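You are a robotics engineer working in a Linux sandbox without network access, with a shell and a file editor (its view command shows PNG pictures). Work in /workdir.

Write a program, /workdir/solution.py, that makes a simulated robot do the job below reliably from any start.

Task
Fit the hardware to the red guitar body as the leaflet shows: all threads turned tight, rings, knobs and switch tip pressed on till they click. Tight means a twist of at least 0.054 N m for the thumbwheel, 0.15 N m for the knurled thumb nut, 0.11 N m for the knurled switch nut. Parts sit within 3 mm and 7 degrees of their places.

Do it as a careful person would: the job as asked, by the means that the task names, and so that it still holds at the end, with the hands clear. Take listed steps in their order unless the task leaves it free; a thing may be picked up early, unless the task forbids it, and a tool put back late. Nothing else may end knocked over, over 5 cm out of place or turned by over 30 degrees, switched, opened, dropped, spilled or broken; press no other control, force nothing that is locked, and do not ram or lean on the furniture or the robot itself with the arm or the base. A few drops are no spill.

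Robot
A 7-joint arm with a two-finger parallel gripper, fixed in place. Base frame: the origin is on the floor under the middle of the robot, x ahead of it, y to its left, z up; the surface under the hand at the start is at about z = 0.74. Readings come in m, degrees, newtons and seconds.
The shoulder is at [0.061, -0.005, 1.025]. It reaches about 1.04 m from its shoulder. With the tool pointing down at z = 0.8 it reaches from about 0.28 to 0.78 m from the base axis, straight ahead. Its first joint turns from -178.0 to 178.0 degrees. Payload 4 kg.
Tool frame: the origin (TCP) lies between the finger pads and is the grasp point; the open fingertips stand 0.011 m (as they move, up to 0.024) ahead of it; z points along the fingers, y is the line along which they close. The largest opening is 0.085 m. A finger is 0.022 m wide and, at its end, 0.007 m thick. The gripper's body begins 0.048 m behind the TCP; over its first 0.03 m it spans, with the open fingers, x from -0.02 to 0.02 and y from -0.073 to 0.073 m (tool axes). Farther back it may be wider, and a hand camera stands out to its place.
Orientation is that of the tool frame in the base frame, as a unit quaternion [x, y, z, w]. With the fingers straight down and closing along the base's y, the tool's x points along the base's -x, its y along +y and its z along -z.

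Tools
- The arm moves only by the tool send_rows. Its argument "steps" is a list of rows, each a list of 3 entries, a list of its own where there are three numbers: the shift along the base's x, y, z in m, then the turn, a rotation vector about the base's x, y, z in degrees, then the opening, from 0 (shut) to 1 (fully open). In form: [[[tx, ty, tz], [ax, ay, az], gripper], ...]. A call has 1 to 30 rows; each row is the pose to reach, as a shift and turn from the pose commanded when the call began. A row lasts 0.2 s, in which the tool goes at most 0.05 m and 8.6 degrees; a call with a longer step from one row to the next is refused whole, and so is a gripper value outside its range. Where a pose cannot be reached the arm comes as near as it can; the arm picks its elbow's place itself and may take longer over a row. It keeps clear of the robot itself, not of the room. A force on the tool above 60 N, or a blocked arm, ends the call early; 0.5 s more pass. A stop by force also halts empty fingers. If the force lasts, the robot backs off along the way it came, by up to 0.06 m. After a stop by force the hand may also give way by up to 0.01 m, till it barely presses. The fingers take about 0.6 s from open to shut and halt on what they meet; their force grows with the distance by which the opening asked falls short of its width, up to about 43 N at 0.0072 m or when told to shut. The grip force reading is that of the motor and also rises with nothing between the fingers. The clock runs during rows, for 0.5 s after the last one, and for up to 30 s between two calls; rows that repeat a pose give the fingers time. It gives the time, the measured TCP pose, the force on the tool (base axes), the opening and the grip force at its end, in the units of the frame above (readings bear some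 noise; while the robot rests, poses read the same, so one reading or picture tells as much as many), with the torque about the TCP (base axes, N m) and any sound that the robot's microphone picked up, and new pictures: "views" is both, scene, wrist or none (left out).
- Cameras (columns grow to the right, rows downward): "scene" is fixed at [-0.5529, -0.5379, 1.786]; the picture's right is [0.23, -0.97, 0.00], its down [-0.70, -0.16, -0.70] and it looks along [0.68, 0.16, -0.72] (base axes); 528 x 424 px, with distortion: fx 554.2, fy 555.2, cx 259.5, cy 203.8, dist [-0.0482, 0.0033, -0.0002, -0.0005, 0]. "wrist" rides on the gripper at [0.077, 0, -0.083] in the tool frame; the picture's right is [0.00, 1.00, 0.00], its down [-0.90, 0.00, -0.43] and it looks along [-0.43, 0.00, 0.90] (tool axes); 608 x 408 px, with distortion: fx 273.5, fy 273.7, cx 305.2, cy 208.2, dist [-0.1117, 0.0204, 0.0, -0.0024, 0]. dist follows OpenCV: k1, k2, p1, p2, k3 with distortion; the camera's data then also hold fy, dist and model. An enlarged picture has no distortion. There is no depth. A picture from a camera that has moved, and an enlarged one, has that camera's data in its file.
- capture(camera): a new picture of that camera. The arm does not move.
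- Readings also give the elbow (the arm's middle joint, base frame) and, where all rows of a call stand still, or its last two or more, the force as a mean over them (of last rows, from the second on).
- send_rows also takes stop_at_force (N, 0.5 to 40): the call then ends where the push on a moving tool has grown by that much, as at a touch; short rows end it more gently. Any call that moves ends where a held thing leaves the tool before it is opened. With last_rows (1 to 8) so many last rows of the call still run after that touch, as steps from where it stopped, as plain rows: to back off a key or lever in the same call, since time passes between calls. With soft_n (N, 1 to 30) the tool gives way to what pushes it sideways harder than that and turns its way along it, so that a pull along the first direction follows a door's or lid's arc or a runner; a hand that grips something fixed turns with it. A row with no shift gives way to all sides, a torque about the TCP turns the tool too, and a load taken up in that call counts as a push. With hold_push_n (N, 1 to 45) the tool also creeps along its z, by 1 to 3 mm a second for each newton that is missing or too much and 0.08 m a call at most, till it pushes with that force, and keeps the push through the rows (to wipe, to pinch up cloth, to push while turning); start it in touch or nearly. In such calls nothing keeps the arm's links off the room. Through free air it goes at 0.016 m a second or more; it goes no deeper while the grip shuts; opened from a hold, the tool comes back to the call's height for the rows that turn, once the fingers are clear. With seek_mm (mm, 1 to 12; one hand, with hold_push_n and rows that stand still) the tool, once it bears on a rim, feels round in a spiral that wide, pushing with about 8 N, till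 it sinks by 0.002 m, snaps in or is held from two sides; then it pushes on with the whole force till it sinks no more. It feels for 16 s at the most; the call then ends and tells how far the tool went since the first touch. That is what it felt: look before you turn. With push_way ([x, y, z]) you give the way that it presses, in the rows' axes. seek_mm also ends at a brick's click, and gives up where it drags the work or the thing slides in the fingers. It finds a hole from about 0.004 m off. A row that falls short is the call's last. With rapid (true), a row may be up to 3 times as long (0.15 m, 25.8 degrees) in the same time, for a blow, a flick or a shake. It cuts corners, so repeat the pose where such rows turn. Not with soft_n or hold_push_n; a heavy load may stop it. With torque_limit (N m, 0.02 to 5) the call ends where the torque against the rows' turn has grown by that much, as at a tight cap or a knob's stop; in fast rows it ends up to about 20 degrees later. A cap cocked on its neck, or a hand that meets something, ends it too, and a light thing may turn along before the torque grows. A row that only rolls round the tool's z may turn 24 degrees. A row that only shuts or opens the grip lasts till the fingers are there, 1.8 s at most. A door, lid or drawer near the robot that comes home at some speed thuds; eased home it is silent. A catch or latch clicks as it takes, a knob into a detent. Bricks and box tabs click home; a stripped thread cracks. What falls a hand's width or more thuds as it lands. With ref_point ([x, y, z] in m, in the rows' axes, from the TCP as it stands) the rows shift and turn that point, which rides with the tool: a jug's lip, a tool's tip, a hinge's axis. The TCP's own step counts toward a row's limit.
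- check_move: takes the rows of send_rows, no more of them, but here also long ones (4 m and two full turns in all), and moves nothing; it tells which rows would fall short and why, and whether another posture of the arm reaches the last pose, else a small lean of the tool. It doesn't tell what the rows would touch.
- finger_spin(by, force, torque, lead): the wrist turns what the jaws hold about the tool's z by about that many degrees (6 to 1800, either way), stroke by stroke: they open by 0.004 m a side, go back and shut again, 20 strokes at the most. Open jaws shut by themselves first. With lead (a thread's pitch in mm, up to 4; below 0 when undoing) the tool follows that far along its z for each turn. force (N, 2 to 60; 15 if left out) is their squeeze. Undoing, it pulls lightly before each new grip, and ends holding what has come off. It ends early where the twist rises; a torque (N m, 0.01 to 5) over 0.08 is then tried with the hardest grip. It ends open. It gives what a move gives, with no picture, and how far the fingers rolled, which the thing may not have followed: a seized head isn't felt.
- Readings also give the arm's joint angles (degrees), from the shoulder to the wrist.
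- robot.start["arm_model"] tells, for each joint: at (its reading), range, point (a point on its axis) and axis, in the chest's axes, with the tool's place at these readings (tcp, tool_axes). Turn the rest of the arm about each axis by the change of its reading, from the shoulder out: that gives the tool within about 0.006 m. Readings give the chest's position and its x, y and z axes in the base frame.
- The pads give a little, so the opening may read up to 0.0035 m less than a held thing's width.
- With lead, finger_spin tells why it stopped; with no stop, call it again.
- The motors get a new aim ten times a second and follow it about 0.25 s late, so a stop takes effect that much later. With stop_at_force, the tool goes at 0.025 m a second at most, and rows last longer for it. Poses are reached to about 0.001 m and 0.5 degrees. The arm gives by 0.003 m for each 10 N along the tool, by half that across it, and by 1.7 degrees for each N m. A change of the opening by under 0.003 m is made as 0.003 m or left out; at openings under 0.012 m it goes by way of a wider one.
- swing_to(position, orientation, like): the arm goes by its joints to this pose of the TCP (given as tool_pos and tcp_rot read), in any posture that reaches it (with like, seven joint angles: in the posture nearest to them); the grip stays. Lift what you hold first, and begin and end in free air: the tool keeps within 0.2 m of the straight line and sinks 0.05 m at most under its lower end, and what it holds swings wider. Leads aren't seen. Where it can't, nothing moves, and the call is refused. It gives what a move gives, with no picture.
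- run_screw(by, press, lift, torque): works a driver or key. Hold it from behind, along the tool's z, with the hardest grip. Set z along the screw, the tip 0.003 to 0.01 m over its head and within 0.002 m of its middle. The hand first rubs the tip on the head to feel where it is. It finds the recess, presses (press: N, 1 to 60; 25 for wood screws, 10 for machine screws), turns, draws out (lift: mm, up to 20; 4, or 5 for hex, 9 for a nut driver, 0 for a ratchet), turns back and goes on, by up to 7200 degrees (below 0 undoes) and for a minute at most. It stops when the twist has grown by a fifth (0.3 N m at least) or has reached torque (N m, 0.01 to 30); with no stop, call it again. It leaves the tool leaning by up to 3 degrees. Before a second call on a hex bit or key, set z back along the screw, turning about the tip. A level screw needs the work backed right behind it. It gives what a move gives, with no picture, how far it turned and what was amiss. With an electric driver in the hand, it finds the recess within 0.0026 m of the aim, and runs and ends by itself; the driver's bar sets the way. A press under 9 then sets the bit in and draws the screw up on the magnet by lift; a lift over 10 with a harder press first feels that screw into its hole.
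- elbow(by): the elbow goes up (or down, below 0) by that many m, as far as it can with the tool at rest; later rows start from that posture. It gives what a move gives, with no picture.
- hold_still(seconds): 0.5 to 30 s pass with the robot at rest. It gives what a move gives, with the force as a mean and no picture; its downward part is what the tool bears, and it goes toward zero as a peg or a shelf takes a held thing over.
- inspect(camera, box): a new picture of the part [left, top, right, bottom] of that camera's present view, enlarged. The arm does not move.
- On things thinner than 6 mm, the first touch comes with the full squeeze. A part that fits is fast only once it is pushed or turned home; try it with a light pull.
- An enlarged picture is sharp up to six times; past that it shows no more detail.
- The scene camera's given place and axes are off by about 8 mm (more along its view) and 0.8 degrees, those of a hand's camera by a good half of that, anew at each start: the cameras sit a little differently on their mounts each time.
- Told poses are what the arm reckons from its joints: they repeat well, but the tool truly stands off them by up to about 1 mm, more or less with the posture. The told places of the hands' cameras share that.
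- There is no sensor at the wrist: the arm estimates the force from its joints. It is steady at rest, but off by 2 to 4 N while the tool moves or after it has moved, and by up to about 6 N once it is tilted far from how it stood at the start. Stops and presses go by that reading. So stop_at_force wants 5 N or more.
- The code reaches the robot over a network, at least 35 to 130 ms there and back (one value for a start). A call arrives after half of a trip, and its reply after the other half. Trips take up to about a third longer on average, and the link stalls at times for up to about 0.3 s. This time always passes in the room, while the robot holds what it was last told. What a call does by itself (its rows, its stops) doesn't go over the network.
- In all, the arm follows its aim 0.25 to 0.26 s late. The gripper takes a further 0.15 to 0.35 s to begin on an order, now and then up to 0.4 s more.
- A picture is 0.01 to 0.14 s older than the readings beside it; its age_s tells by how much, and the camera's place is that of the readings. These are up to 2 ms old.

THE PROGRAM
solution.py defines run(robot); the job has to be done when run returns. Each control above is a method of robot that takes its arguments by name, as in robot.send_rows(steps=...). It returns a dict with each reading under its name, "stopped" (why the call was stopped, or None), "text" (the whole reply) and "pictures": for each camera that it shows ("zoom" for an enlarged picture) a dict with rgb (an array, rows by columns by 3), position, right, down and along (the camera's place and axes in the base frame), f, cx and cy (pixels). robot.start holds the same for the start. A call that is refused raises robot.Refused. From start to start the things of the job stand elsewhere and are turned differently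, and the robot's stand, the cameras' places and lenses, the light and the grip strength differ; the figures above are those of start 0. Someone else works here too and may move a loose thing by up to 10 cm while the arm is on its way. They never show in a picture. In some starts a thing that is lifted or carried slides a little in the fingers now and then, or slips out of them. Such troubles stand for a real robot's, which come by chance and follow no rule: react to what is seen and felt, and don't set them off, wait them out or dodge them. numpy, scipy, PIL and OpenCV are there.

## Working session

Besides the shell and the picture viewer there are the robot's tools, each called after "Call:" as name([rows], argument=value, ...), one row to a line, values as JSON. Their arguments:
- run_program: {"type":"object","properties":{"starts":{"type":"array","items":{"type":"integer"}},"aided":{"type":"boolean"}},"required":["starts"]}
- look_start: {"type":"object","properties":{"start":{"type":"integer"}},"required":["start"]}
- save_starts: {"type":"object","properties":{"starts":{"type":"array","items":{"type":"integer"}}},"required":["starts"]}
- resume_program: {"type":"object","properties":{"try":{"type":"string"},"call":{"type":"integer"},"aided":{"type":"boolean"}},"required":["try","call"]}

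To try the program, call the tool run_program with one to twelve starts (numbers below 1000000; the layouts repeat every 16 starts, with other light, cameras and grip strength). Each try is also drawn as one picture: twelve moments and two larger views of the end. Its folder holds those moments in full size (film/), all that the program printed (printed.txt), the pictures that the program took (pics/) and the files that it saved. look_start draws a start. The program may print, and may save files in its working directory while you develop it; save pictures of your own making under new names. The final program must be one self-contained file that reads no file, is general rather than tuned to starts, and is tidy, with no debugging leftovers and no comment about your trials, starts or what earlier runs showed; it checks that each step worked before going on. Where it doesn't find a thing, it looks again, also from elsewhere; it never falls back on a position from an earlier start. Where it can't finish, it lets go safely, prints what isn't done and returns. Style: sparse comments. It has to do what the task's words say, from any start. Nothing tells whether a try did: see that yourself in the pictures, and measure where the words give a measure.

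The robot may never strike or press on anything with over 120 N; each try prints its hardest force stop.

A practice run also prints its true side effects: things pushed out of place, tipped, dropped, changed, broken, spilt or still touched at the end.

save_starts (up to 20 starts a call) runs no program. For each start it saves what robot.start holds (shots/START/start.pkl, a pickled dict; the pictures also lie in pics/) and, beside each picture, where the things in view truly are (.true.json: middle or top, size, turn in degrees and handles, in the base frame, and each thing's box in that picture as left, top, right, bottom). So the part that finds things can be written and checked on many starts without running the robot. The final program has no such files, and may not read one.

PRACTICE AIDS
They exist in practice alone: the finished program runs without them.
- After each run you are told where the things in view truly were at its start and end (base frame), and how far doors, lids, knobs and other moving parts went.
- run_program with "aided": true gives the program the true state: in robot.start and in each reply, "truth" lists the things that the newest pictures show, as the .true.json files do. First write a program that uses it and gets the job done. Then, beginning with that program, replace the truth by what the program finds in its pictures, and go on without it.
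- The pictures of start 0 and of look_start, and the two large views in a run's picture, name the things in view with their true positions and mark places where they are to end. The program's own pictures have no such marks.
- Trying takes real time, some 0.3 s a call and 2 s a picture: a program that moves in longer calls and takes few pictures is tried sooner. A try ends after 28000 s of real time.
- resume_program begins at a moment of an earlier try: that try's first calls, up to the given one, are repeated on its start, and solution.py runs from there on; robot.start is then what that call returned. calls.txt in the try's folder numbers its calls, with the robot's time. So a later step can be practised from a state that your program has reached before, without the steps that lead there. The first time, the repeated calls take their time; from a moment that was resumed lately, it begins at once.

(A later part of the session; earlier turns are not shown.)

```bash
cd /workdir && cat src/80_bench.py src/85_handling.py
```

```text
# ---------------------------------------------------------------- looking round and moving about

class Bench:
    """Knows where things are, and moves the hand among them."""

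    def __init__(self, robot):
        self.robot, self.hand = robot, Hand(robot)
        self.body, self.leaflet = None, (-0.3, 0.27)
        self.loose, self.fitted, self.held = [], [], None
        self.grip = self.last_seen = None

    @property
    def table(self):
        return lifted(self.body, -BODY_HEIGHT)

    @property
    def load(self):
        return carried(self.held.pose, self.held.kind.corners) if self.held else np.zeros((0, 3))

    @property
    def known(self):
        return self.loose + self.fitted + ([self.held] if self.held else [])

    @property
    def missing(self):
        return [kind for kind in KINDS if sum(part.kind is kind for part in self.known) < kind.count]

    def relief(self, without=None):
        return Relief(self.body, self.leaflet, [part for part in self.loose + self.fitted if part is not without])

    def floor_under(self, part):
        heights = Relief(self.body, self.leaflet, self.fitted).heights(carried(part.pose, part.kind.corners), 0)
        return float(np.percentile(heights, 60, method="lower"))

    def lost(self, part, why):
        """Forgets a part, to be looked for round where it was, and gives the setback to raise."""
        self.last_seen = self.hand.pose[:3, 3] if part is self.held else part.middle
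        self.loose = [other for other in self.loose if other is not part]
        self.held = None
        return Setback(f"the {part.kind.name} {why}")

    def spot_body(self):
        """The body's rough pose, seen from above where the scene camera shows it or else from other places."""
        hand, scene = self.hand, self.robot.start["pictures"]["scene"]
        spots = [carried(rough_body(View(scene, told_pose(scene)))[1], [-0.02, -0.03, 0])]
        for spot in spots + [carried(about(2, a), [0.48, 0, TABLE_Z + BODY_HEIGHT]) for a in (0, -45, -90, 45, 90)]:
            hand.swing(hand.aimed(spot, 0.42, hand.bearing(spot), 25.5))
            score, body = rough_body(hand.wrap(hand.zoom(np.zeros(2), np.full(2, np.inf))))
            if score > 0.25:
                return body
        raise Defeat("the guitar body is nowhere to be seen")

    def find_body(self):
        """Measures the body's pose and the hand camera's mount from all round."""
        hand, body = self.hand, self.spot_body()
        views, poses = [], []
        for x, distance, yaw, lean in [(0, 0.26, 0, 10), (-0.09, 0.25, 80, 0), (0.09, 0.25, 80, 5),
                                       (-0.09, 0.25, -80, 5), (0.09, 0.25, -80, 0), (0, 0.21, 0, -5)]:
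            hand.follow([hand.aimed(carried(body, [x, 0, 0]), distance, heading(body[:3, 1]) + yaw, lean)])
            view = hand.look(carried(body, padded(box([-0.065, 0.065], [-0.036, 0.036], [0]), 0.012 if views else 0.03)))
            score, pose = locate_body(view, body)
            if score > 0.45:
                if not views:
                    body = level(np.r_[pose[:2, 3], body[2, 3]], heading(pose[:3, 0]))
                views.append(view)
                poses.append(pose)
        if len(views) < 4:
            raise Setback("the body's cavities are not seen")
        mount, body, error = calibrate(views, poses)
        if error > MM:
            raise Setback("the views of the body disagree")
        hand.mount, self.body = mount, body

    def overlook(self, target, tiles, half):
        """Views of tiles of the table from a pose above them."""
        self.travel(target)
        return [self.look(carried(self.table, box([x - half[0], x + half[0]], [y - half[1], y + half[1]], [0])))
                for x, y in tiles]

    def survey(self):
        """Finds the loose parts and their rests beside the body and in front of it."""
        self.hand.order = FULL_OPENING
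        found, sides = [], []
        for x, y, lean in ((-0.345, 0.06, 25.5), (-0.015, -0.19, 12), (0.315, 0.06, 25.5)):
            above = self.hand.aimed(carried(self.table, [x, y, 0]), 0.42, heading(self.body[:3, 1]), lean)
            if y > 0:
                views = self.overlook(above, [(x, y + shift) for shift in (-0.18, 0, 0.18)], (0.15, 0.1))
                found += sightings(views, KINDS + RESTS, self.table @ frame([x, y, 0]), (0.13, 0.27))
                sides += views
            else:
                views = self.overlook(above, [(x - 0.12, -0.16), (x + 0.12, -0.16)], (0.14, 0.09))
                found += sightings(views, KINDS + RESTS, self.table @ frame([x, -0.16, 0]), (0.21, 0.045))
        self.leaflet = leaflet_sides(sides, self.table)
        self.loose = sifted(found)

    def scan(self, kind, x, y, yaw):
        """Looks widely round a place for a part that lies flat, on the table or on the body."""
        above = self.viewpoint(carried(self.table, [x, y, 0]), 0.36, yaw, 22)
        views = self.overlook(above, [(x, y - 0.06), (x, y + 0.06)], (0.14, 0.08))
        found = []
        for surface in [self.table] + [self.body] * bool(abs(x + 0.02) < 0.33):
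            found += [part for part in sightings(views, [kind], surface @ frame([x, y, 0]), (0.125, 0.125), 0.06)
                      if abs(self.floor_under(part) - surface[2, 3]) < 0.022]
        for part in sifted(found, self.known):
            self.hunt(kind, *carried(inverse(self.body), part.middle)[:2], yaw, 0.025)

    def hunt(self, kind, x, y, yaw, half=0.065):
        """Looks close to a place for a part in any attitude, from above and then from the sides."""
        relief, spot, found = self.relief(), carried(self.body, [x, y, 0]), []
        spot[2] = relief.heights(spot, 0)
        self.travel(self.viewpoint(spot, 0.28, yaw, 25))
        known = [(part.kind.shape, part.pose) for part in self.known] + [(BODY_FEATURES, self.body)]
        hunt = Hunt(self.look(padded(spot[None], half + kind.radius)), kind, relief, known)
        for poses in islice(hunt.suspects(spot, half), 3):
            side_views = []
            for turn in (-60, 60):
                self.travel(self.viewpoint(poses[0][:3, 3], 0.21, turn, -5))
                side_views.append(self.view_of(poses[0], kind, 0.025))
            found.append(hunt.confirmed(poses, side_views))
            if found[-1].score > 0.8:
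                break
        best = max(found, key=lambda part: part.score, default=None)
        if best and best.score > (0.5 if yaw else 0.62):
            self.loose.append(best)

    def search(self, kind):
        """Looks where a part was last seen, then ever farther from there, then all over again from other sides."""
        self.hand.order = FULL_OPENING
        wide = [(x, y) for y in (-0.09, 0.1) for x in (-0.36, -0.14, 0.08, 0.31)] + [(-0.36, 0.27), (0.31, 0.27)]
        close = [(x, y) for x in np.arange(-0.41, 0.4, 0.13) for y in np.arange(-0.14, 0.3, 0.13)
                 if y < LEAFLET_FOOT or not self.leaflet[0] < x < self.leaflet[1]]
        looks = [(self.scan, at, 0.6) for at in wide] + [(self.hunt, at, 1.0) for at in close]
        if self.last_seen is not None:
            near = carried(inverse(self.body), self.last_seen)[:2]
            looks = [(self.scan, near, 0.0), (self.hunt, near, 0.0)] + looks
            looks.sort(key=lambda look: look[2] * np.linalg.norm(near - look[1]))
        for yaw, (look, at, _) in product((0, 70, -70), looks):
            try:
                look(kind, *at, yaw)
            except Setback as setback:
                print(f"Passing over a place: {setback}.")
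            if kind not in self.missing:
                return
        raise Defeat(f"a {kind.name} is nowhere to be seen")

    def headroom(self, relief, tool):
        """By how much a pose must rise for the hand and its load to be well clear."""
        need = relief.intrusion(tool, [max(self.hand.order, self.hand.width)], 6)
        if self.held:
            need = max(need, relief.depth(carried(tool, self.load), 6))
        return max(0.0, need + 0.008)

    def travel(self, goal):
        """Goes to a pose, low over what is in the way and round the leaflet."""
        hand, relief, load = self.hand, self.relief(), self.load
        opening = max(hand.order, hand.width)

        def detour(T):
            x, y, _ = carried(relief.back, T[:3, 3])
            side = min(0, self.leaflet[0] - 0.13 - x) if x < 0 else max(0, self.leaflet[1] + 0.13 - x)
            aside = frame(self.body[:3, 0] * side * (y > 0.15)) @ T
            return [aside, frame(-self.body[:3, 1] * max(0, y - 0.04)) @ aside]

        def raised(poses):
            need = np.array([self.headroom(relief, T) for T in poses])
            s = np.cumsum([0] + [np.linalg.norm((a - b)[:2, 3]) + 0.003 for a, b in zip(poses, poses[1:])])
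            z = np.array([T[2, 3] for T in poses])
            slack = (np.abs(s[:, None] - s) - 0.02).clip(0) + 1.0 * (need == 0)
            rise = ((z + need - slack).max(1) - z).clip(0)
            return [hand.within_reach(lifted(T, h)) for T, h in zip(poses, rise)]
        start = hand.pose
        out, back = detour(start), detour(goal)
        wanted = min([0.015] + [relief.gap(T, opening, load) - 0.002 for T in (start, goal)])
        routes = []
        for way in ([], [out[1], back[1]], out + back[::-1]):
            poses = raised(hand.path([start] + way + [goal]))
            routes.append((min(wanted, *(relief.gap(T, opening, load) for T in poses)), poses))
            if routes[-1][0] >= wanted:
                break
        gap, poses = max(routes, key=lambda route: route[0])
        if gap < min(wanted, 0) - 0.003:
            raise Setback("there is no way round the leaflet")
        hand.follow(poses + [goal, goal])

    def look(self, points):
        view = self.hand.look(points)
        view.screens = [(part.kind.shape, part.pose) for part in self.fitted]
        return view

    def view_of(self, pose, kind, margin=0.008):
        return self.look(padded(carried(pose, kind.corners), margin))

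    def viewpoint(self, target, distance, yaw, lean):
        """A free pose from which to see the target."""
        relief, hand = self.relief(), self.hand
        for back, turn in product((0, 0.04, 0.09, 0.16), (0, -30, 30, -60, 60)):
            T = hand.aimed(target, distance + back, hand.bearing(target) + yaw + turn, lean)
            if relief.gap(T, hand.order) > 0.015 and relief.intrusion(T, [hand.order], 6) < -0.01:
                return T
        raise Setback("there is no room to look from")


# ---------------------------------------------------------------- picking up and setting down

class Handler(Bench):
    """Picks parts up and lays them down."""

    def watch(self, part):
        """Corrects a loose part's pose from a close look."""
        view = self.view_of(part.pose, part.kind)
        part.views = part.views[-2:] + [view]
        pose = fit_part(part.views, part.kind, part.pose, self.floor_under(part), 0.06)
        upright = frame(UP * part.kind.height / 2, pose[:3, :3].T)
        pose = refine([view], part.kind.shape, pose, (0.6, 0.6, 0.01, 0.01, 0.01, 0.01), upright)
        if support([view], part.kind.shape, pose) < 0.5:
            raise self.lost(part, "is not where it was")
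        part.pose = pose

    def approach(self, part):
        """Comes close to a part, looking on the way, till the best grip holds good."""
        hand = self.hand
        if part.kind in (WHEEL, WASHER) and not part.views:
            for yaw in (-60, 60):
                self.travel(self.viewpoint(part.middle, 0.2, yaw, -5))
                self.watch(part)
        for looks in range(5):
            grip = next(iter(grips(part, self.relief(part), hand)), None)
            if grip is None:
                raise self.lost(part, "cannot be gripped where it seems to lie")
            start = grip.tool @ frame(-0.045 * UP)
            if looks and apart(start, hand.pose) < 0.008 and np.linalg.norm(rotvec(start @ inverse(hand.pose))) < 0.2:
                break
            hand.order = grip.opening
            self.travel(hand.within_reach(start))
            self.watch(part)
        return grip

    def grasp(self, part, grip):
        hand = self.hand
        hand.order = grip.opening
        hand.line(grip.tool @ frame(-0.028 * UP), rest=2)
        hand.line(grip.tool, 0.003, stop_at_force=8)
        if apart(hand.pose, grip.tool) > 0.0025:
            hand.line(hand.pose @ frame(-0.02 * UP))
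            raise self.lost(part, "has something in the fingers' way")
        if grip.bite < 0.0035:
            hand.lower(lifted(grip.tool, -0.006))
            hand.line(lifted(hand.pose, fingertip(grip.width) - fingertip(grip.opening) - 0.0008))
        elif abs(hand.pose[2, 3] - grip.tool[2, 3]) > 0.0005:
            hand.line(grip.tool, 0.001, rest=2, stop_at_force=8)
        hand.open(max(0.0, grip.width - 0.009))
        if not -0.004 < hand.width - grip.width < 0.003:
            raise self.lost(part, "was not gripped")
        self.loose.remove(part)
        miss = inverse(hand.pose) @ grip.tool
        part.pose, part.views = nudge(np.r_[miss[:3, 3], rotvec(miss)] * (1, 0, 1, 0, 1, 0)) @ grip.held, []
        self.held, self.grip = part, grip
        if hand.line(hand.within_reach(lifted(hand.pose, 0.016)), 0.004, stop_at_force=15):
            raise self.lost(part, "did not come up")
        self.feel_hold()

    def feel_hold(self):
        if self.held and self.hand.width < min(self.hand.order + 0.002, self.grip.width - 0.004):
            raise self.lost(self.held, "has slipped out of the fingers")

    def spoiled(self, why):
        """Marks the grip as one to be changed, and gives the setback to raise."""
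        self.grip = self.grip._replace(final=False)
        return Setback(f"the {self.held.kind.name} {why}")

    def check_hold(self):
        """Measures how the part sits between the fingers: as it was taken, or sunk, or shifted in any way."""
        self.feel_hold()
        part, shape = self.held, self.held.kind.shape
        view = self.view_of(self.hand.pose @ part.pose, part.kind, 0.006)
        axes = frame(UP * part.kind.height / 2, part.pose[:3, :3].T)
        guesses = [((0.5, 0.3, 0.01, 0.01, 0.01, 0.5), 0.1)]
        if tilt_of(part.pose) < 10:
            guesses += [((0.2, 0.3, 2, 0.01, 0.01, 0.5), 0.03), ((2, 0.3, 2, 2, 6, 2), 0.0)]
        fits = []
        for spread, odds in guesses:
            fit = refine([view], shape, view.tool @ part.pose, spread, axes)
            score, held = support([view], shape, fit), inverse(view.tool) @ fit
            if score > 0.5:
                fits.append((score + odds - 0.1 * max(0.0, abs(held[0, 3] - part.pose[0, 3]) / MM - 0.6), held))
        if not fits:
            raise self.spoiled("sits askew in the fingers")
        part.pose = max(fits, key=lambda fit: fit[0])[1]

    def let_go(self, gap=0.008, back=0.03):
        hand = self.hand
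        self.held = None
        hand.open(min(hand.width + gap, FULL_OPENING))
        hand.line(hand.within_reach(hand.pose @ frame(-back * UP)), 0.01)

    def strain(self, relief, tool, gap):
        """How awkward it is to let go at a pose, and by how much the fingers must stay above it."""
        hand = self.hand
        joints = hand.joints(lifted(tool, 0.035)) and hand.joints(tool)
        if not joints or relief.gap(tool, hand.width + gap, self.load) < 0.01:
            return np.inf, 0.0
        rise = max(0.0, relief.intrusion(tool, (hand.width, hand.width + gap), 2))
        return rise / 0.002 + abs(joints[6]) / 70 + abs(joints[4]) / 90, rise

    def resting_places(self, lying):
        """Poses on the body's free top for the held part, the easiest first."""
        part, relief, places = self.held, self.relief(), []
        for at, yaw in product(FREE_PATCHES, range(0, 360, 15)):
            pose = self.body @ level(np.r_[at, 0] * MM, yaw) @ lying
            rim, tool = carried(pose, part.kind.corners * (1.1, 1.1, 1)), pose @ inverse(part.pose)
            if np.abs(np.r_[relief.heights(rim, 0), relief.heights(rim, 4)] - self.body[2, 3]).max() < MM:
                cost, rise = self.strain(relief, tool, 0.012)
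                if cost < np.inf and rise < 0.005 and tool[2, 2] < -0.4:
                    places.append((cost, pose, rise))
        return [place[1:] for place in sorted(places, key=lambda place: place[0])]

    def set_aside(self):
        """Lays the held part on the body, the right way up if it can be, where it can be taken in a better grip."""
        hand, relief, part = self.hand, self.relief(), self.held
        for turns_left, lying in enumerate(part.kind.preferred):
            places = self.resting_places(lying)
            if places:
                break
        else:
            raise Setback(f"there is no place to lay the {part.kind.name} down")
        pose, rise = next((place for place in places if any(
            grip.cost < 6 + 7 * turns_left for grip in grips(Part(part.kind, place[0]), relief, hand))), places[0])
        tool = pose @ inverse(part.pose)
        self.travel(lifted(tool, rise + 0.012))
        self.feel_hold()
        hand.lower(lifted(tool, rise - 0.001))
        self.let_go(0.01)
        part.pose = pose
        self.loose.append(part)
```

```bash
cd /workdir && cat src/87_fitting.py src/90_run.py src/50_room.py
```

```text
# ---------------------------------------------------------------- the job

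# The fingers turn a nut by sweep degrees a stroke, their tips so many mm above the body and offset from its axis.
Thread = namedtuple("Thread", "turns torque tips offset sweep")


class Job:
    """A part's place on the body; heights (mm) of the fitting's top, and of the part's foot when put on and when home."""

    def __init__(self, name, kind, at, entry, rest, home, thread=None):
        self.name, self.kind, self.at, self.thread = name, kind, at, thread
        self.seat, self.depth, self.play = level(np.r_[at, home] * MM), (entry - home) * MM, (rest - home) * MM
        self.press = rest > home and not thread


JOBS = ([Job("thumbwheel", WHEEL, at, 19.1, 5.4, 3.1, Thread(3, 0.14, 1.8, 0, 210)) for at in POSTS]
        + [Job("switch washer", WASHER, SWITCH, 21, 0, 0), Job("tailpiece", TAILPIECE, (-133, 0), 21.1, 2.1, 2.1),
           Job("switch nut", SWITCH_NUT, SWITCH, 21, 8.1, 2, Thread(6, 0.2, 3.5, 0, 210))]
        + [Job("thumb nut", THUMB_NUT, at, 21.1, 17.7, 10, Thread(6, 0.25, 12.5, 7, 60)) for at in STUDS]
        + [Job("pad", PAD, at, 0, -20, -20) for at in CAVITIES]
        + [Job(f"{colour} pickup", PICKUP, at, 0, -12, -12) for colour, at in zip(("black", "silver"), CAVITIES)]
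        + [Job("ring", RING, at, 10, 1.6, 0) for at in CAVITIES]
        + [Job("pickguard", GUARD, (48.8, -73.3), 13.2, 7, 7), Job("bridge", BRIDGE, (-89, 0), 19.1, 8.1, 8.1),
           Job("switch tip", TIP, SWITCH, 21, 13.5, 12)]
        + [Job(f"{colour} knob", KNOB, at, 12.2, 3.8, 2.3) for colour, at in zip(("black", "black", "gold", "gold"), POTS)])


class Fitter(Handler):
    """Fits the parts one by one."""
    begun = None

    def choose(self, job):
        """The easiest part to take among those that suit; the dark ones of a kind are fitted first."""
        while job.kind in self.missing:
            self.search(job.kind)
        wanted = sum(other.name == job.name for other in JOBS[len(self.fitted):])
        parts = sorted((part for part in self.loose if part.kind is job.kind), key=lambda part: part.colour[0])
        for part in parts:
            if apart(part.pose, self.body @ job.seat) < job.kind.radius + job.depth:
                return part
        return min(parts[:wanted], key=lambda p: min([g.cost for g in grips(p, self.relief(p), self.hand)] + [99]))

    def seat_under(self, job, part):
        """The job's seat, turned as the part is, if the part already lies on its fitting."""
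        seat, corners = self.body @ job.seat, job.kind.corners
        turn = heading((inverse(seat) @ part.pose)[:3, 0])
        seat = seat @ about(2, turn - wrapped(turn, job.kind.period) if job.kind.period else turn)
        off = carried(inverse(seat) @ part.pose, corners) - corners
        sunk = job.kind is PAD and np.abs(off[:, :2]).max() < 0.008 and part.middle[2] < self.body[2, 3]
        if sunk or np.abs(off[:, :2]).max() < 0.0018 and off[:, 2].max() < job.play + 0.0025:
            return seat

    def put_on(self, job):
        """Gets a suitable part onto its fitting, changing the grip as need be; gives its seat and whether it was there."""
        for _ in range(6):
            if not self.held:
                part = self.choose(job)
                seat = self.seat_under(job, part)
                if seat is not None:
                    self.loose.remove(part)
                    return seat, True
                self.grasp(part, self.approach(part))
            if self.grip.final:
                seat = self.insert(job)
                if job.press and tilt_of(self.hand.pose) < 10:
                    self.press_on()
                self.let_go(0.007)
                return seat, False
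            self.set_aside()
        raise Setback(f"the {job.name} cannot be taken upright")

    def sight_body(self, at):
        """The body's pose as the fittings near a place show it from here."""
        def near(p):
            return np.hypot(*np.subtract(p, at)) < 60
        solids = sum((FITTINGS[place] for place in FITTINGS if near(place)), [])
        solids += [Solid(circle(job.kind.width / MM, *job.at), *(job.seat[2, 3] + np.r_[0, job.kind.height]) / MM)
                   for job in JOBS[:len(self.fitted)] if job.thread and near(job.at)]
        shape = Shape(solids, [rim for place, rim in RIMS.items() if near(place)])
        points = np.vstack([solid.corners for solid in shape.solids] + [p for p, _ in shape.marks])
        view = self.look(carried(self.body, padded(points, 0.006)))
        view.screens.append((self.held.kind.shape, view.tool @ self.held.pose))
        body = refine([view], shape, self.body, (0.6, 0.6, 0.01, 0.01, 0.01, 0.01), frame(np.r_[at, 0] * MM))
        return body if support([view], shape, body) > 0.45 else self.body

    def insert(self, job):
        """Lowers the held part onto its fitting as far as it or the fingers will go; gives its seat."""
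        hand, relief, part = self.hand, self.relief(), self.held

        def tool(body, turn, height=0.0):
            return lifted(body @ job.seat @ about(2, turn) @ inverse(part.pose), height)
        cost, turn = min((self.strain(relief, tool(self.body, turn), 0.008)[0], turn)
                         for turn in range(0, 360, job.kind.period or 10))
        if cost == np.inf:
            raise self.spoiled("cannot be brought to its place in this grip")
        above = tool(self.body, turn, job.depth + 0.014)
        aside = (-0.02, 0, 0) if job.kind.radius < 0.015 else (-0.03, job.kind.width / 2 + 0.018, 0)
        aside = frame(carried(level((0, 0, 0), heading(above[:3, 0])), aside)) @ above
        headroom = max(self.headroom(relief, T) for T in hand.path([aside, above]))
        self.travel(lifted(aside, headroom))
        self.check_hold()
        body = self.sight_body(job.at)
        hand.line(tool(body, turn, job.depth + 0.014 + headroom))
        hand.settle(tool(body, turn, job.depth + 0.002))
        rise = max(-0.001, relief.intrusion(tool(body, turn), (hand.width, hand.width + 0.006)) + 0.0008)
        stop = max(rise, job.play)
        enough = stop + np.clip((job.depth - stop) / 2, 0.002, 0.003)
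        self.feel_hold()
        hand.clicked = False
        height = rise + hand.lower(tool(body, turn, rise))
        for _ in range(3):
            if height > enough and job.kind is not PAD:
                hand.push(9, seek_mm=3)
                height = rise + hand.pose[2, 3] - tool(body, turn, rise)[2, 3]
        self.feel_hold()
        if height > enough and job.kind is not PAD:
            hand.line(tool(body, turn, job.depth + 0.01), 0.005)
            part.misses += 1
            raise Setback(f"the {job.name} did not go on") if part.misses % 2 else self.spoiled("does not go on")
        return body @ job.seat @ about(2, turn)

    def wring(self, job, tool):
        """Whether the nut bears its torque."""
        hand = self.hand
        hand.settle(tool)
        outcome = hand.ask("finger_spin", by=20, torque=job.thread.torque, lead=0.05)
        hand.open(hand.order)
        return "rose to the torque" in str(outcome)

    def tighten(self, job, seat):
        """Runs a nut down its thread with the fingers deep beside it; tells whether it came tight."""
        hand, thread, across = self.hand, job.thread, self.body[:3, 1]
        wide, shut = job.kind.width + 0.007, job.kind.width - 0.003
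        axis = np.r_[seat[:2, 3], self.body[2, 3] + thread.tips * MM + fingertip(job.kind.width)]

        def tool(turn, offset=thread.offset):
            return level(axis, turn) @ pointing(across * np.copysign(offset * MM, job.at[1]), heading(across))

        def turning_to(turn):
            return [tool(a) for a in np.linspace(wrapped(heading(hand.pose[:3, 0]) - heading(across)), turn, 10)]
        hand.order = wide
        self.travel(lifted(tool(0), 0.025))
        hand.settle(lifted(tool(0), 0.019))
        if hand.lower(tool(0)) > 0.002:
            return False
        strokes, tight = 360 * thread.turns // thread.sweep, False
        for count in range(strokes + 15):
            hand.roll(turning_to(thread.sweep / 2), wide)
            if hand.roll(turning_to(-thread.sweep / 2), shut, torque_limit=thread.torque + 0.08) or count >= strokes:
                hand.roll(turning_to(10), wide)
                tight = all(self.wring(job, tool(10, min(thread.offset, 3))) for _ in range(3))
                if tight:
                    break
        hand.line(lifted(hand.pose, 0.035), 0.01)
        hand.ask("elbow", by=0.2)
        return tight

    def press_on(self):
        for force in (25, 38):
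            if not self.hand.clicked:
                self.hand.lower(lifted(self.hand.pose, -(force + 10) * ARM_GIVE - 0.004), force)
        if not self.hand.clicked:
            self.hand.push(45)

    def touch(self, job, seat):
        """Sets the fingertips on a placed part; gives the tool's pose where it would be seated."""
        hand = self.hand
        hand.order = 0.041 * (job.kind is RING)
        tool = pointing(carried(seat, UP * job.kind.height) + UP * fingertip(hand.order), heading(self.body[:3, 1]))
        above = lifted(tool, max(0.025, job.depth + 0.008))
        self.travel(above)
        hand.settle(lifted(above, -0.006))
        hand.lower(lifted(tool, -0.004))
        return tool

    def press(self, job, seat):
        """Presses a part home with the fingertips."""
        tool = self.touch(job, seat)
        self.press_on()
        self.hand.line(lifted(tool, 0.035), 0.01)
        if not self.hand.clicked:
            raise Setback(f"the {job.name} did not click")

    def tamp(self, job, seat):
        """Whether a pad is felt on its cavity's floor, after pushes on its middle and its ends if need be."""
        hand = self.hand
        for y in (0, -0.022, 0.022, 0):
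            tool = self.touch(job, seat @ frame([0, y, 0]))
            if hand.pose[2, 3] > tool[2, 3] + 0.0012:
                hand.lower(lifted(tool, -0.004), 15)
            error = hand.pose[2, 3] - tool[2, 3]
            hand.line(lifted(tool, 0.045), 0.01)
            if y == 0 and not 0.002 < error < job.depth - 0.003:
                return abs(error) < 0.002
        return False

    def sits(self, job, seat, leeway=0.0):
        """Whether the part is seen on its seat, or at most leeway above it."""
        for yaw in (0, 50, -50):
            if yaw:
                self.travel(self.viewpoint(seat[:3, 3], 0.19, yaw, 0))
            view = self.view_of(seat, job.kind, 0.012)
            view.screens.append((CAVITY_WALLS, self.body))
            pose = refine([view], job.kind.shape, lifted(seat, leeway / 2), (0.4, 0.4, 2.5, 1, 1, 0.5))
            x, y, z = carried(inverse(seat), pose[:3, 3])
            if (support([view], job.kind.shape, pose) > 0.5 and np.hypot(x, y) < 0.0025
                    and -0.003 < z < leeway + 0.0025 and tilt_of(pose) < 5):
                return True
        return False

    def fit(self, job):
        hand = self.hand
        self.begun = self.begun or self.put_on(job)
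        seat, seen = self.begun
        if job.press and not hand.clicked and (seen or self.sits(job, seat, 0.005)):
            self.press(job, seat)
        fast = self.tighten(job, seat) if job.thread else hand.clicked or not job.press
        done = fast and (self.tamp(job, seat) if job.kind is PAD else seen or self.sits(job, seat))
        self.begun = None
        if not done:
            raise self.lost(Part(job.kind, seat), "is not in its place")
        self.fitted.append(Part(job.kind, seat))
        hand.clicked = False

    def recover(self):
        """Comes free after a setback."""
        hand = self.hand
        hand.unload()
        try:
            self.feel_hold()
        except Setback as setback:
            print(f"Setback: {setback}.")
        if self.held:
            hand.line(hand.within_reach(lifted(hand.pose, 0.01)), 0.01)
        else:
            self.let_go()

    def persist(self, step, *arguments):
        """Repeats a step after setbacks."""
        for _ in range(10):
            try:
                return step(*arguments)
            except Setback as setback:
                print(f"Setback: {setback}.")
                self.recover()
        raise Defeat("too many setbacks in a row")

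    def withdraw(self):
        """Lays down what is still held and takes the hand away."""
        hand = self.hand
        if self.held:
            try:
                self.set_aside()
            except Setback:
                hand.line(lifted(hand.pose, -0.15), 0.005, stop_at_force=7)
                self.let_go()
        hand.line(hand.within_reach(lifted(hand.pose, 0.08)))


def run(robot):
    fitter = Fitter(robot)
    try:
        fitter.persist(fitter.find_body)
        fitter.persist(fitter.survey)
        for job in JOBS:
            fitter.persist(fitter.fit, job)
    except (Defeat, Setback) as trouble:
        print(f"Giving up: {trouble}.")
    try:
        fitter.withdraw()
    except Setback as trouble:
        print(f"The hand could not be withdrawn: {trouble}.")
    left = JOBS[len(fitter.fitted):]
    print("Not fitted: " + ", ".join(job.name for job in left) if left else "All the hardware is fitted.")


# ---------------------------------------------------------------- free room

def filled(corners, n=7):
    """Points on the surface of a box given by its eight corners."""
    w = np.c_[np.linspace(1, 0, n), np.linspace(0, 1, n)]
    points = np.einsum("ia,jb,kc,abcd->ijkd", w, w, w, corners.reshape(2, 2, 2, 3))
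    shell = np.ones((n, n, n), bool)
    shell[1:-1, 1:-1, 1:-1] = False
    return points[shell]


HAND_BODY = np.vstack([filled(box(*limits) * MM) for limits in [
    ((-36, 36), (-45, 45), (-170, -85)), ((-42, 42), (-42, 42), (-330, -170)),
    ((38, 100), (-16, 16), (-127, -83)), ((38, 82), (-48, 48), (-167, -146)), ((-57, -34), (-20, 20), (-123, -83))]])


@lru_cache(None)
def hand_points(*openings):
    """Points on the fingers' ends, and on the rest of the hand, in the tool frame."""
    pieces = [[filled(piece) for piece in finger_boxes(opening)] for opening in openings]
    return np.vstack([p for each in pieces for p in each[:6]]), np.vstack(pieces[-1][6:] + [HAND_BODY])


LEAFLET_FOOT, LEAFLET_LEAN, LEAFLET_HEIGHT, WALL = 0.173, np.radians(30), 0.27, 0.382


class Relief:
    """The heights of all that stands on the table, on a millimetre grid along the body's axes."""
    CORNER = np.array([-650, -400])

    def __init__(self, body, leaflet, parts):
        self.back, self.leaflet = inverse(body), leaflet
        self.z = np.full((900, 1300), TABLE_Z, np.float32)
        outline = np.int32(BODY_OUTLINE - self.CORNER)
        cv2.fillPoly(self.z, [outline], body[2, 3])
        cv2.polylines(self.z, [outline], True, body[2, 3], 9)
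        for rim, _ in RIMS.values():
            cv2.fillPoly(self.z, [np.int32(np.round(rim - self.CORNER))], body[2, 3] - CAVITY_DEPTH * MM)
        for solid in BODY_FEATURES.solids:
            self.stand(carried(body, solid.corners))
        for part in parts:
            hole = carried(part.pose, RING.shape.marks[0][0]) if part.kind is RING else None
            for solid in part.kind.shape.solids:
                self.stand(carried(part.pose, solid.corners), hole)
        self.grown = {}

    def cells(self, points):
        return np.round(carried(self.back, points)[..., :2] / MM - self.CORNER).astype(np.int32)

    def stand(self, corners, hole=None):
        mask = cv2.fillConvexPoly(np.zeros(self.z.shape, np.uint8), cv2.convexHull(self.cells(corners)), 1)
        if hole is not None:
            cv2.fillConvexPoly(mask, cv2.convexHull(self.cells(hole)), 0)
        np.maximum(self.z, np.float32(corners[:, 2].max()), out=self.z, where=mask > 0)

    def heights(self, points, margin):
        """The greatest height within margin (mm) of each point."""
        if margin not in self.grown:
            kernel = cv2.getStructuringElement(cv2.MORPH_ELLIPSE if margin < 10 else cv2.MORPH_RECT,
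                                               (2 * margin + 1,) * 2)
            self.grown[margin] = cv2.dilate(self.z, kernel)
        cells = np.clip(self.cells(points), 0, np.array(self.z.shape[::-1]) - 1)
        return self.grown[margin][cells[..., 1], cells[..., 0]]

    def depth(self, points, margin):
        return (self.heights(points, margin) - points[:, 2]).max()

    def intrusion(self, tool, openings, margin=1):
        """By how much the tool would have to rise to be clear."""
        ends, others = hand_points(*(round(opening, 3) for opening in openings))
        return max(self.depth(carried(tool, ends), margin), self.depth(carried(tool, others), 2 * margin + 1) + 0.003)

    def gap(self, tool, opening, load=np.zeros((0, 3))):
        """How far the hand and its load keep from the leaflet and the wall behind it."""
        points = np.vstack(hand_points(round(opening, 3)) + (load,))
        x, y, z = (carried(self.back @ tool, points) + UP * BODY_HEIGHT).T
        before = (LEAFLET_FOOT - y) * np.cos(LEAFLET_LEAN) + z * np.sin(LEAFLET_LEAN)
        board = np.max([self.leaflet[0] - x, x - self.leaflet[1], before, -before - 0.04, z - LEAFLET_HEIGHT], axis=0)
        return min(board.min(), WALL - y.max())


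def leaflet_sides(views, table):
    """Where the leaflet's stand ends to the left and right, along the body."""
    sides = []
    for xs in (np.arange(-0.3, -0.16, MM), np.arange(0.27, 0.13, -MM)):
        field = mosaic_edges(views, carried(table, grid(xs, np.arange(0.19, 0.31, MM))))
        lines = np.flatnonzero(np.percentile(ndimage.maximum_filter1d(field.real, 3), 25, axis=0) > 0.6)
        sides.append(xs[lines[0] if len(lines) else 0])
    return sides
```

```bash
cd /workdir && cat src/10_geometry.py src/20_view.py src/30_shapes.py src/35_kinds.py
```

```text
"""Fits the hardware to the red guitar body in the leaflet's order."""
from collections import namedtuple
from functools import lru_cache
from itertools import islice, product

import cv2
import numpy as np
from scipy import fft, ndimage
from scipy.spatial import ConvexHull
from scipy.spatial.transform import Rotation

MM = 1e-3
TABLE_Z = 0.74
BODY_HEIGHT = 0.046
UP = np.array([0.0, 0.0, 1.0])


class Setback(Exception):
    """A step did not work out; it may be tried again."""


class Defeat(Exception):
    """The job cannot be finished."""


# ---------------------------------------------------------------- geometry

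def frame(p=(0, 0, 0), rot=None):
    T = np.eye(4)
    T[:3, 3] = p
    if rot is not None:
        T[:3, :3] = rot
    return T


def rotation(vector):
    return cv2.Rodrigues(np.asarray(vector, float))[0]


def rotvec(R):
    return Rotation.from_matrix(R[:3, :3]).as_rotvec()


def about(axis, degrees):
    return frame(rot=rotation(np.eye(3)[axis] * np.radians(degrees)))


def level(p, yaw=0.0):
    return frame(p) @ about(2, yaw)


def nudge(v):
    return frame(v[:3], rotation(v[3:6]))


def inverse(T):
    return frame(-T[:3, :3].T @ T[:3, 3], T[:3, :3].T)


def carried(T, points):
    return np.asarray(points) @ T[:3, :3].T + T[:3, 3]


def lifted(T, height):
    return frame(UP * height) @ T


def unit(v):
    return v / (np.linalg.norm(v, axis=-1, keepdims=True) + 1e-18)


def wrapped(degrees, period=360.0):
    return (degrees + period / 2) % period - period / 2


def heading(v):
    return np.degrees(np.arctan2(v[1], v[0]))


def tilt_of(T):
    return np.degrees(np.arccos(np.clip(abs(T[2, 2]), 0, 1)))


def posture(T):
    """How a part lies: 0 on its foot, 1 on its side, 2 upside down."""
    return int(T[2, 2] < 0.5) + int(T[2, 2] < -0.5)


def apart(A, B):
    return np.linalg.norm(A[:3, 3] - B[:3, 3])


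def arc(a, b):
    """Rotation vector that takes direction a to b the short way."""
    axis = np.cross(a, b) + (0, -1e-9, 0)
    return unit(axis) * np.arctan2(np.linalg.norm(axis), np.dot(a, b))


def pointing(p, yaw, lean=0.0):
    """Tool pose, fingers down, camera side toward yaw; lean tips the fingers toward that side."""
    return level(p, yaw) @ about(0, 180) @ about(1, lean)


def circle(diameter, x=0.0, y=0.0, n=36):
    t = np.arange(n) * 2 * np.pi / n
    return np.c_[x + diameter / 2 * np.cos(t), y + diameter / 2 * np.sin(t)]


def rounded(a, b, r, x=0.0, y=0.0):
    corners = []
    for k, (sx, sy) in enumerate([(1, 1), (-1, 1), (-1, -1), (1, -1)]):
        t = np.linspace(0, np.pi / 2, 7) + k * np.pi / 2
        corners.append(np.c_[x + sx * (a / 2 - r) + r * np.cos(t), y + sy * (b / 2 - r) + r * np.sin(t)])
    return np.vstack(corners)


def along(outline, z, step):
    """Evenly spaced points and tangents (m) on a closed outline given in mm."""
    ring = np.vstack([outline, outline[:1]]).astype(float)
    s = np.r_[0, np.cumsum(np.linalg.norm(np.diff(ring, axis=0), axis=1))]
    n = max(12, int(s[-1] / step))
    at = (np.arange(n) + 0.5) * s[-1] / n

    def point(t):
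        return np.c_[np.interp(t % s[-1], s, ring[:, 0]), np.interp(t % s[-1], s, ring[:, 1]), np.full(n, z)]
    return point(at) * MM, unit(point(at + 0.3) - point(at - 0.3))


def padded(points, margin):
    return np.vstack([points + (x, y, 0) for x in (-margin, margin) for y in (-margin, margin)])


def grid(xs, ys, z=0.0):
    x, y = np.meshgrid(xs, ys)
    return np.stack([x, y, np.full_like(x, z, dtype=float)], axis=-1)


# ---------------------------------------------------------------- pictures

NOMINAL_MOUNT = frame([0.077, 0, -0.0824]) @ about(1, -25.47) @ about(2, 90)


def told_pose(picture):
    axes = np.array([picture[k] for k in ("right", "down", "along")]).T
    return frame(picture["position"], Rotation.from_matrix(axes).as_matrix())


class View:
    """A picture and the pose of its camera."""

    def __init__(self, picture, camera, tool=None, opening=None):
        self.rgb = picture["rgb"]
        self.smooth = cv2.GaussianBlur(self.rgb.astype(np.float32), (0, 0), 0.9)
        self.size = np.array(self.rgb.shape[1::-1])
        self.f = picture["f"]
        self.centre = np.array([picture["cx"], picture["cy"]])
        self.k = picture.get("dist", (0, 0))[:2]
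        self.camera, self.tool, self.opening = camera, tool, opening
        self.screens = []
        self.clear = np.ones(self.rgb.shape[:2], np.uint8)
        if tool is not None:
            for box in finger_boxes(opening, 0.001):
                self.blank(carried(tool, box))

    def blank(self, corners):
        hull = cv2.convexHull(np.clip(self.project(corners), -9000, 9000).astype(np.int32))
        cv2.fillConvexPoly(self.clear, hull, 0)

    def project(self, points, camera=None):
        q = carried(inverse(self.camera if camera is None else camera), points)
        n = q[..., :2] / np.maximum(q[..., 2:], 0.005)
        if self.k[0]:
            r2 = np.minimum((n * n).sum(-1, keepdims=True), 2.0)
            n = n * (1 + self.k[0] * r2 + self.k[1] * r2 * r2)
        return n * self.f + self.centre

    def shows(self, uv, margin=3):
        inside = ((uv >= margin) & (uv < self.size - 1 - margin)).all(-1)
        i = np.clip(uv, 0, self.size - 1).astype(int)
        return inside & (self.clear[i[..., 1], i[..., 0]] > 0)

    def screened(self, points):
        """Which points lie behind the posed shapes listed in screens."""
        hidden = np.zeros(len(points), bool)
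        for shape, pose in self.screens:
            back = inverse(pose)
            for solid in shape.solids:
                hidden |= solid.hides(carried(back, points), carried(back, self.camera[:3, 3]))
        return hidden

    def sample(self, uv):
        flat = uv.astype(np.float32).reshape(len(uv), -1, 2)
        colours = cv2.remap(self.smooth, flat, None, cv2.INTER_LINEAR, borderMode=cv2.BORDER_REPLICATE)
        return colours.reshape(uv.shape[:-1] + (3,))

    def rectified(self, points):
        uv = self.project(points)
        return self.sample(uv), self.shows(uv)


def fingertip(opening):
    """How far the fingertips stand ahead of the TCP."""
    return 0.0104 + np.sqrt(0.0575 ** 2 - (opening / 2 - 0.0055) ** 2) - 0.044


def box(x, y, z):
    return np.array([(a, b, c) for a in x for b in y for c in z], float)


def finger_boxes(opening, grow=0.0):
    """Corners of convex pieces that enclose the two fingers, in the tool frame, from the tips back."""
    tip, y = fingertip(opening), opening / 2

    def section(x, inner, outer, z):
        return box([-x - grow, x + grow], [inner - grow / 2, outer + grow], [z + grow])
    heel, knee = section(0.0135, y, y + 0.021, tip - 0.034), section(0.02, y, y + 0.033, tip - 0.046)
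    pieces = [(section(0.011, y, y + 0.0075, tip), section(0.011, y, y + 0.0075, tip - 0.038)),
              (section(0.008, y + 0.006, y + 0.014, tip - 0.009), heel), (heel, knee),
              (knee, section(0.02, 0, y / 3 + 0.063, -0.075)),
              (section(0.02, 0, y / 3 + 0.063, -0.075), section(0.02, 0, y / 3 + 0.055, -0.097))]
    return [np.vstack(piece) * (1, side, 1) for piece in pieces for side in (1, -1)]


def correlate(field, templates):
    """Slides each centred template over the field."""
    h, w = field.shape
    size = [fft.next_fast_len(n + len(templates[0])) for n in (h, w)]
    spectrum = fft.fft2(field.astype(np.complex64), size)
    for template in templates:
        c = len(template) // 2
        kernel = fft.fft2(np.conj(template[::-1, ::-1]).astype(np.complex64), size)
        yield fft.ifft2(spectrum * kernel).real[c:c + h, c:c + w]


# ---------------------------------------------------------------- shapes (mm, z up from the foot)

class Solid:
    """A convex prism, or a cone where the upper outline is scaled; foot and top tell which rims show."""

    def __init__(self, outline, z0, z1, taper=1.0, step=1.5, foot=True, top=True):
        self.outline, self.z0, self.z1, self.foot, self.top = np.asarray(outline, float), z0, z1, foot, top
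        self.lower, self.tangent = along(self.outline, z0, step)
        middle = self.outline.mean(0) * MM
        self.upper = np.c_[middle + (self.lower[:, :2] - middle) * taper, np.full(len(self.lower), z1 * MM)]
        self.normal = unit(np.cross(self.tangent, self.upper - self.lower))
        self.round = np.ptp(np.linalg.norm(self.outline - self.outline.mean(0), axis=1)) < 0.1
        self.rungs = np.linspace(0, 1, int((z1 - z0) / step) + 2)[1:-1, None]
        thin = max(1, len(self.lower) // 40)
        self.corners = np.vstack([self.lower[::thin], self.upper[::thin]])
        self.planes = np.unique(ConvexHull(self.corners).equations.round(6), axis=0)

    def edges(self, eye):
        facing = ((eye - self.lower) * self.normal).sum(1)
        front = facing > 0
        top = (front | (eye[2] > self.z1 * MM)) & self.top
        foot = (front | (eye[2] < self.z0 * MM)) & self.foot
        yield self.upper[top], self.tangent[top]
        yield self.lower[foot], self.tangent[foot]
        if self.round:
            for i in np.flatnonzero(front != np.roll(front, 1)):
                w = facing[i] / (facing[i] - facing[i - 1])
                a, b = ((1 - w) * ring[i] + w * ring[i - 1] for ring in (self.lower, self.upper))
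                yield a + self.rungs * (b - a), np.tile(unit(b - a), (len(self.rungs), 1))

    def hides(self, points, eye):
        depth = points @ self.planes[:, :3].T + self.planes[:, 3] + 0.3 * MM
        rate = (eye - points) @ self.planes[:, :3].T
        t = -depth / np.where(np.abs(rate) < 1e-12, 1e-12, rate)
        return np.where(rate < 0, t, 0).max(1).clip(0) < np.where(rate >= 0, t, 1).min(1)


class Shape:
    """Solids, and lines drawn on their tops and under their foot (holes, studs)."""

    def __init__(self, solids, marks=(), step=1.2, under=()):
        self.solids = solids
        self.marks = [along(outline, z, step) for outline, z in marks]
        self.under = [along(outline, z, step) for outline, z in under]

    def edges(self, eye):
        groups = [(None, p, t) for p, t in self.marks if eye[2] > p[0, 2]]
        groups += [(None, p, t) for p, t in self.under if eye[2] < p[0, 2]]
        groups += [(solid, p, t) for solid in self.solids for p, t in solid.edges(eye)]
        points, tangents = [], []
        for owner, p, t in groups:
            for solid in self.solids:
                if solid is not owner and len(p):
                    free = ~solid.hides(p, eye)
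                    p, t = p[free], t[free]
            points.append(p)
            tangents.append(t)
        return np.vstack(points), np.vstack(tangents)


BODY_OUTLINE = np.array([
    (-224, 0), (-219, -58), (-203, -102), (-178, -134), (-150, -152), (-120, -156), (-88, -153), (-55, -141),
    (-20, -118), (15, -103), (45, -104), (80, -113), (115, -118), (141, -112), (150, -96), (138, -80),
    (110, -66), (101, -52), (110, -37), (152, -33), (152, 30), (140, 55), (172, 78), (182, 102), (165, 123),
    (135, 130), (100, 125), (65, 113), (30, 107), (-5, 115), (-45, 138), (-80, 152), (-115, 157), (-148, 152),
    (-178, 136), (-203, 104), (-219, 60)], float)
STUDS = [(-133, 41), (-133, -41)]
POSTS = [(-89, 37), (-89, -37)]
SWITCH = (129, 92)
POTS = [(-177, -84), (-134, -113), (-83, -113), (-35, -92)]
PEGS = [(5, -61), (53, -84), (93, -69)]
CAVITIES = [(-45, 0), (45, 0)]
CAVITY_DEPTH = 20
FREE_PATCHES = [(-183, 5), (15, 76), (-105, 103)]
RIMS = {at: (rounded(39.3, 71.3, 3, *at), 0) for at in CAVITIES}
CAVITY_RIMS = Shape([], RIMS.values(), step=2.5)
CAVITY_WALLS = Shape([Solid(rounded(*block, 0.1, x + dx, dy), -CAVITY_DEPTH, 0, step=10) for x, _ in CAVITIES
                      for block, dx, dy in [((24, 120), -31.7, 0), ((24, 120), 31.7, 0),
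                                            ((80, 40), 0, -55.7), ((80, 40), 0, 55.7)]])


def collar(at, diameter, z0, z1):
    return [Solid(circle(diameter, *at), z0, z1, step=0.8, foot=False)]


def pin(at, diameter, z0, z1, chamfer, top):
    return collar(at, diameter, z0, z1 - chamfer) + [
        Solid(circle(diameter, *at), z1 - chamfer, z1, top / diameter, 0.6, foot=False)]


FITTINGS = {at: collar(at, 13.4, 0, 2.1) + pin(at, 7.9, 2.1, 21.1, 1.6, 6) for at in STUDS}
FITTINGS.update({at: collar(at, 9.4, 0, 3.1) + pin(at, 4, 3.1, 19.1, 1.3, 2) for at in POSTS})
FITTINGS.update({at: collar(at, 10.5, 0, 7.2) + pin(at, 4.4, 7.2, 13.2, 1.3, 2.6) for at in PEGS})
FITTINGS.update({at: pin(at, 6, 2.3, 12.2, 1.3, 4.2) for at in POTS})
FITTINGS[SWITCH] = pin(SWITCH, 11.7, 0, 9, 1.3, 10) + collar(SWITCH, 5.9, 9, 12.1) + pin(SWITCH, 3.6, 12.1, 21, 1.1, 2.2)
BODY_FEATURES = Shape(sum(FITTINGS.values(), []), RIMS.values())


def disc(diameter, height, hole):
    return Shape([Solid(circle(diameter), 0, height, step=0.8)], [(circle(hole), height)], 0.8, [(circle(hole), 0)])


def holes(diameter, places, z):
    return [(circle(diameter, *at), z) for at in places]


GUARD_OUTLINE = np.array([
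    (-59, 10), (-56.4, 2.9), (-50.7, -4.7), (-43.6, -10), (-34.3, -13.6), (-22.1, -16.4), (0, -20.4), (20.7, -23.6),
    (37.9, -25.3), (49.3, -25.3), (55.7, -22.9), (59.6, -17.9), (59.4, -10.7), (56.4, -1.4), (50.7, 7.9),
    (43.9, 16.1), (33.6, 20.1), (17.9, 23.1), (0, 24.4), (-22, 24.4), (-42.1, 23.1), (-53.6, 20.7), (-59.6, 16.7)])
GUARD_HOLES = [(-43.8, 12.4), (4.2, -10.6), (44.2, 4.4)]
POLES = [(x, y) for x in (-9, 9) for y in (-25, -15, -5, 5, 15, 25)]
SADDLES = [rounded(5.1, 8.3, 0.5, 0, y) for y in np.arange(-2.5, 3) * 10.5]


def rest(a, b, pegs):
    """A dark plate with stepped pegs."""
    solids = [Solid(rounded(a, b, 0.1), 0, 1.3, foot=False)]
    for x, y, shoulder, pin in pegs:
        solids += [Solid(circle(shoulder, x, y), 1.3, 8, foot=False), Solid(circle(pin, x, y), 8, 13, foot=False)]
    return Shape(solids)


def blue(rgb):
    return rgb[2] > 1.45 * rgb[0]


def red(rgb):
    return (rgb[0] > 1.3 * rgb[1]) & (rgb[1] - rgb[2] < 0.2 * (rgb[0] - rgb[2]))


def orange(rgb):
    return rgb[0] > 1.2 * rgb[1] and rgb[0] > 1.9 * rgb[2]


def golden(rgb):
    return rgb[0] > 1.5 * rgb[2]


def neutral(rgb):
    return not blue(rgb) and not golden(rgb)


def dark(rgb):
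    return neutral(rgb) and rgb.mean() < 135


def pale(rgb):
    return neutral(rgb) and rgb.mean() > 120


class Kind:
    """A sort of thing. Period is the turn after which it looks the same, 0 where it is round."""

    def __init__(self, name, count, shape, period, tint=None, perch=0, reversible=False, lies=0):
        self.name, self.count, self.shape, self.period, self.tint = name, count, shape, period, tint
        self.perch, self.reversible = perch * MM, reversible
        self.corners = np.vstack([solid.corners for solid in shape.solids])
        self.height = self.corners[:, 2].max()
        self.width, self.length = sorted(np.ptp(self.corners[:, :2], axis=0))
        self.middle = frame(UP * self.height / 2)
        self.postures = [np.eye(4), self.resting((-1, 0, 0)), self.resting(-UP)]
        self.preferred = self.postures[lies:] + self.postures[:lies]
        self.lying = self.preferred[0]
        self.radius = np.linalg.norm(carried(self.lying, self.corners)[:, :2], axis=1).max()

    def resting(self, up):
        """Its pose on the ground over the origin with the given direction of its own upward."""
        pose = frame(rot=rotation(arc(up, UP))) @ inverse(self.middle)
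        return lifted(pose, -carried(pose, self.corners)[:, 2].min())

    def plain(self, pose):
        """The one of a pose's look-alikes that has its top up if it can, and its -x side above its +x side."""
        if self.reversible and pose[2, 2] < 0:
            pose = pose @ self.middle @ about(1, 180) @ inverse(self.middle)
        turn = heading(-pose[2])
        return pose @ about(2, turn - wrapped(turn, self.period) if self.period else turn)


WHEEL = Kind("thumbwheel", 2, disc(17.8, 5, 4.6), 0, perch=4, reversible=True)
THUMB_NUT = Kind("thumb nut", 2, disc(20.8, 10, 8.6), 0, reversible=True)
SWITCH_NUT = Kind("switch nut", 1, disc(18.8, 6.5, 12.6), 0, reversible=True)
WASHER = Kind("switch washer", 1, disc(36, 2, 12.8), 0, pale, perch=6, reversible=True)
KNOB = Kind("knob", 4, Shape([Solid(circle(24.85), 0, 12.9, 0.99, 0.8)], step=0.5, under=[(circle(6.6), 0)]), 0)
TIP = Kind("switch tip", 1, Shape([Solid(circle(9.3), 0, 14.4, step=0.6), Solid(circle(9.3), 14.4, 17.5, 0.57, 0.6, False)],
                                  step=0.6, under=[(circle(4.2), 0)]), 0, orange, lies=1)
PAD = Kind("pad", 2, Shape([Solid(rounded(37.2, 69.1, 3.5), 0.8, 7.8)]), 180, blue, reversible=True)
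PICKUP = Kind("pickup", 2, Shape([Solid(rounded(37.7, 69.6, 4), 0.7, 21.5)], holes(4.9, POLES, 22.2), 2.0), 180, neutral)
RING = Kind("ring", 2, Shape([Solid(rounded(47.6, 87.7, 3.2), 0.3, 7)], [(rounded(39.2, 71.2, 3), 7)], 1.5,
                             [(rounded(39.2, 71.2, 3), 0.3)]), 180, pale, reversible=True)
TAILPIECE = Kind("tailpiece", 1, Shape(
    [Solid(rounded(18.4, 103, 9.1), 0, 7.6), Solid(rounded(18, 58.2, 2), 7.6, 14.5, foot=False, top=False)],
    holes(9.1, [(0, -41), (0, 41)], 7.6), 0.7, holes(9.1, [(0, -41), (0, 41)], 0)), 180)
BRIDGE = Kind("bridge", 1, Shape(
    [Solid(rounded(11.9, 87.2, 5.9), 0, 10)] + [Solid(saddle, 10, 12.8, foot=False) for saddle in SADDLES],
    holes(5, [(0, -37), (0, 37)], 10), 0.6, holes(5, [(0, -37), (0, 37)], 0)), 180)
GUARD = Kind("pickguard", 1, Shape([Solid(GUARD_OUTLINE, 0.6, 2.5)], holes(5, GUARD_HOLES, 2.5), 0.5), 360, pale, 8)
KINDS = [GUARD, RING, PICKUP, PAD, TAILPIECE, BRIDGE, WASHER, THUMB_NUT, SWITCH_NUT, WHEEL, KNOB, TIP]
RESTS = [Kind("strip", 2, rest(23.8, 73.5, [(0, 24.7, 14, 7), (0, -25.3, 10.6, 3)]), 360, dark),
         Kind("plate", 1, rest(78.5, 73.5, [(-27.3, -15, 19, 11), (27, -24.8, 16, 11), (20.4, 24.7, 8.6, 3)]),
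              360, dark)]
```

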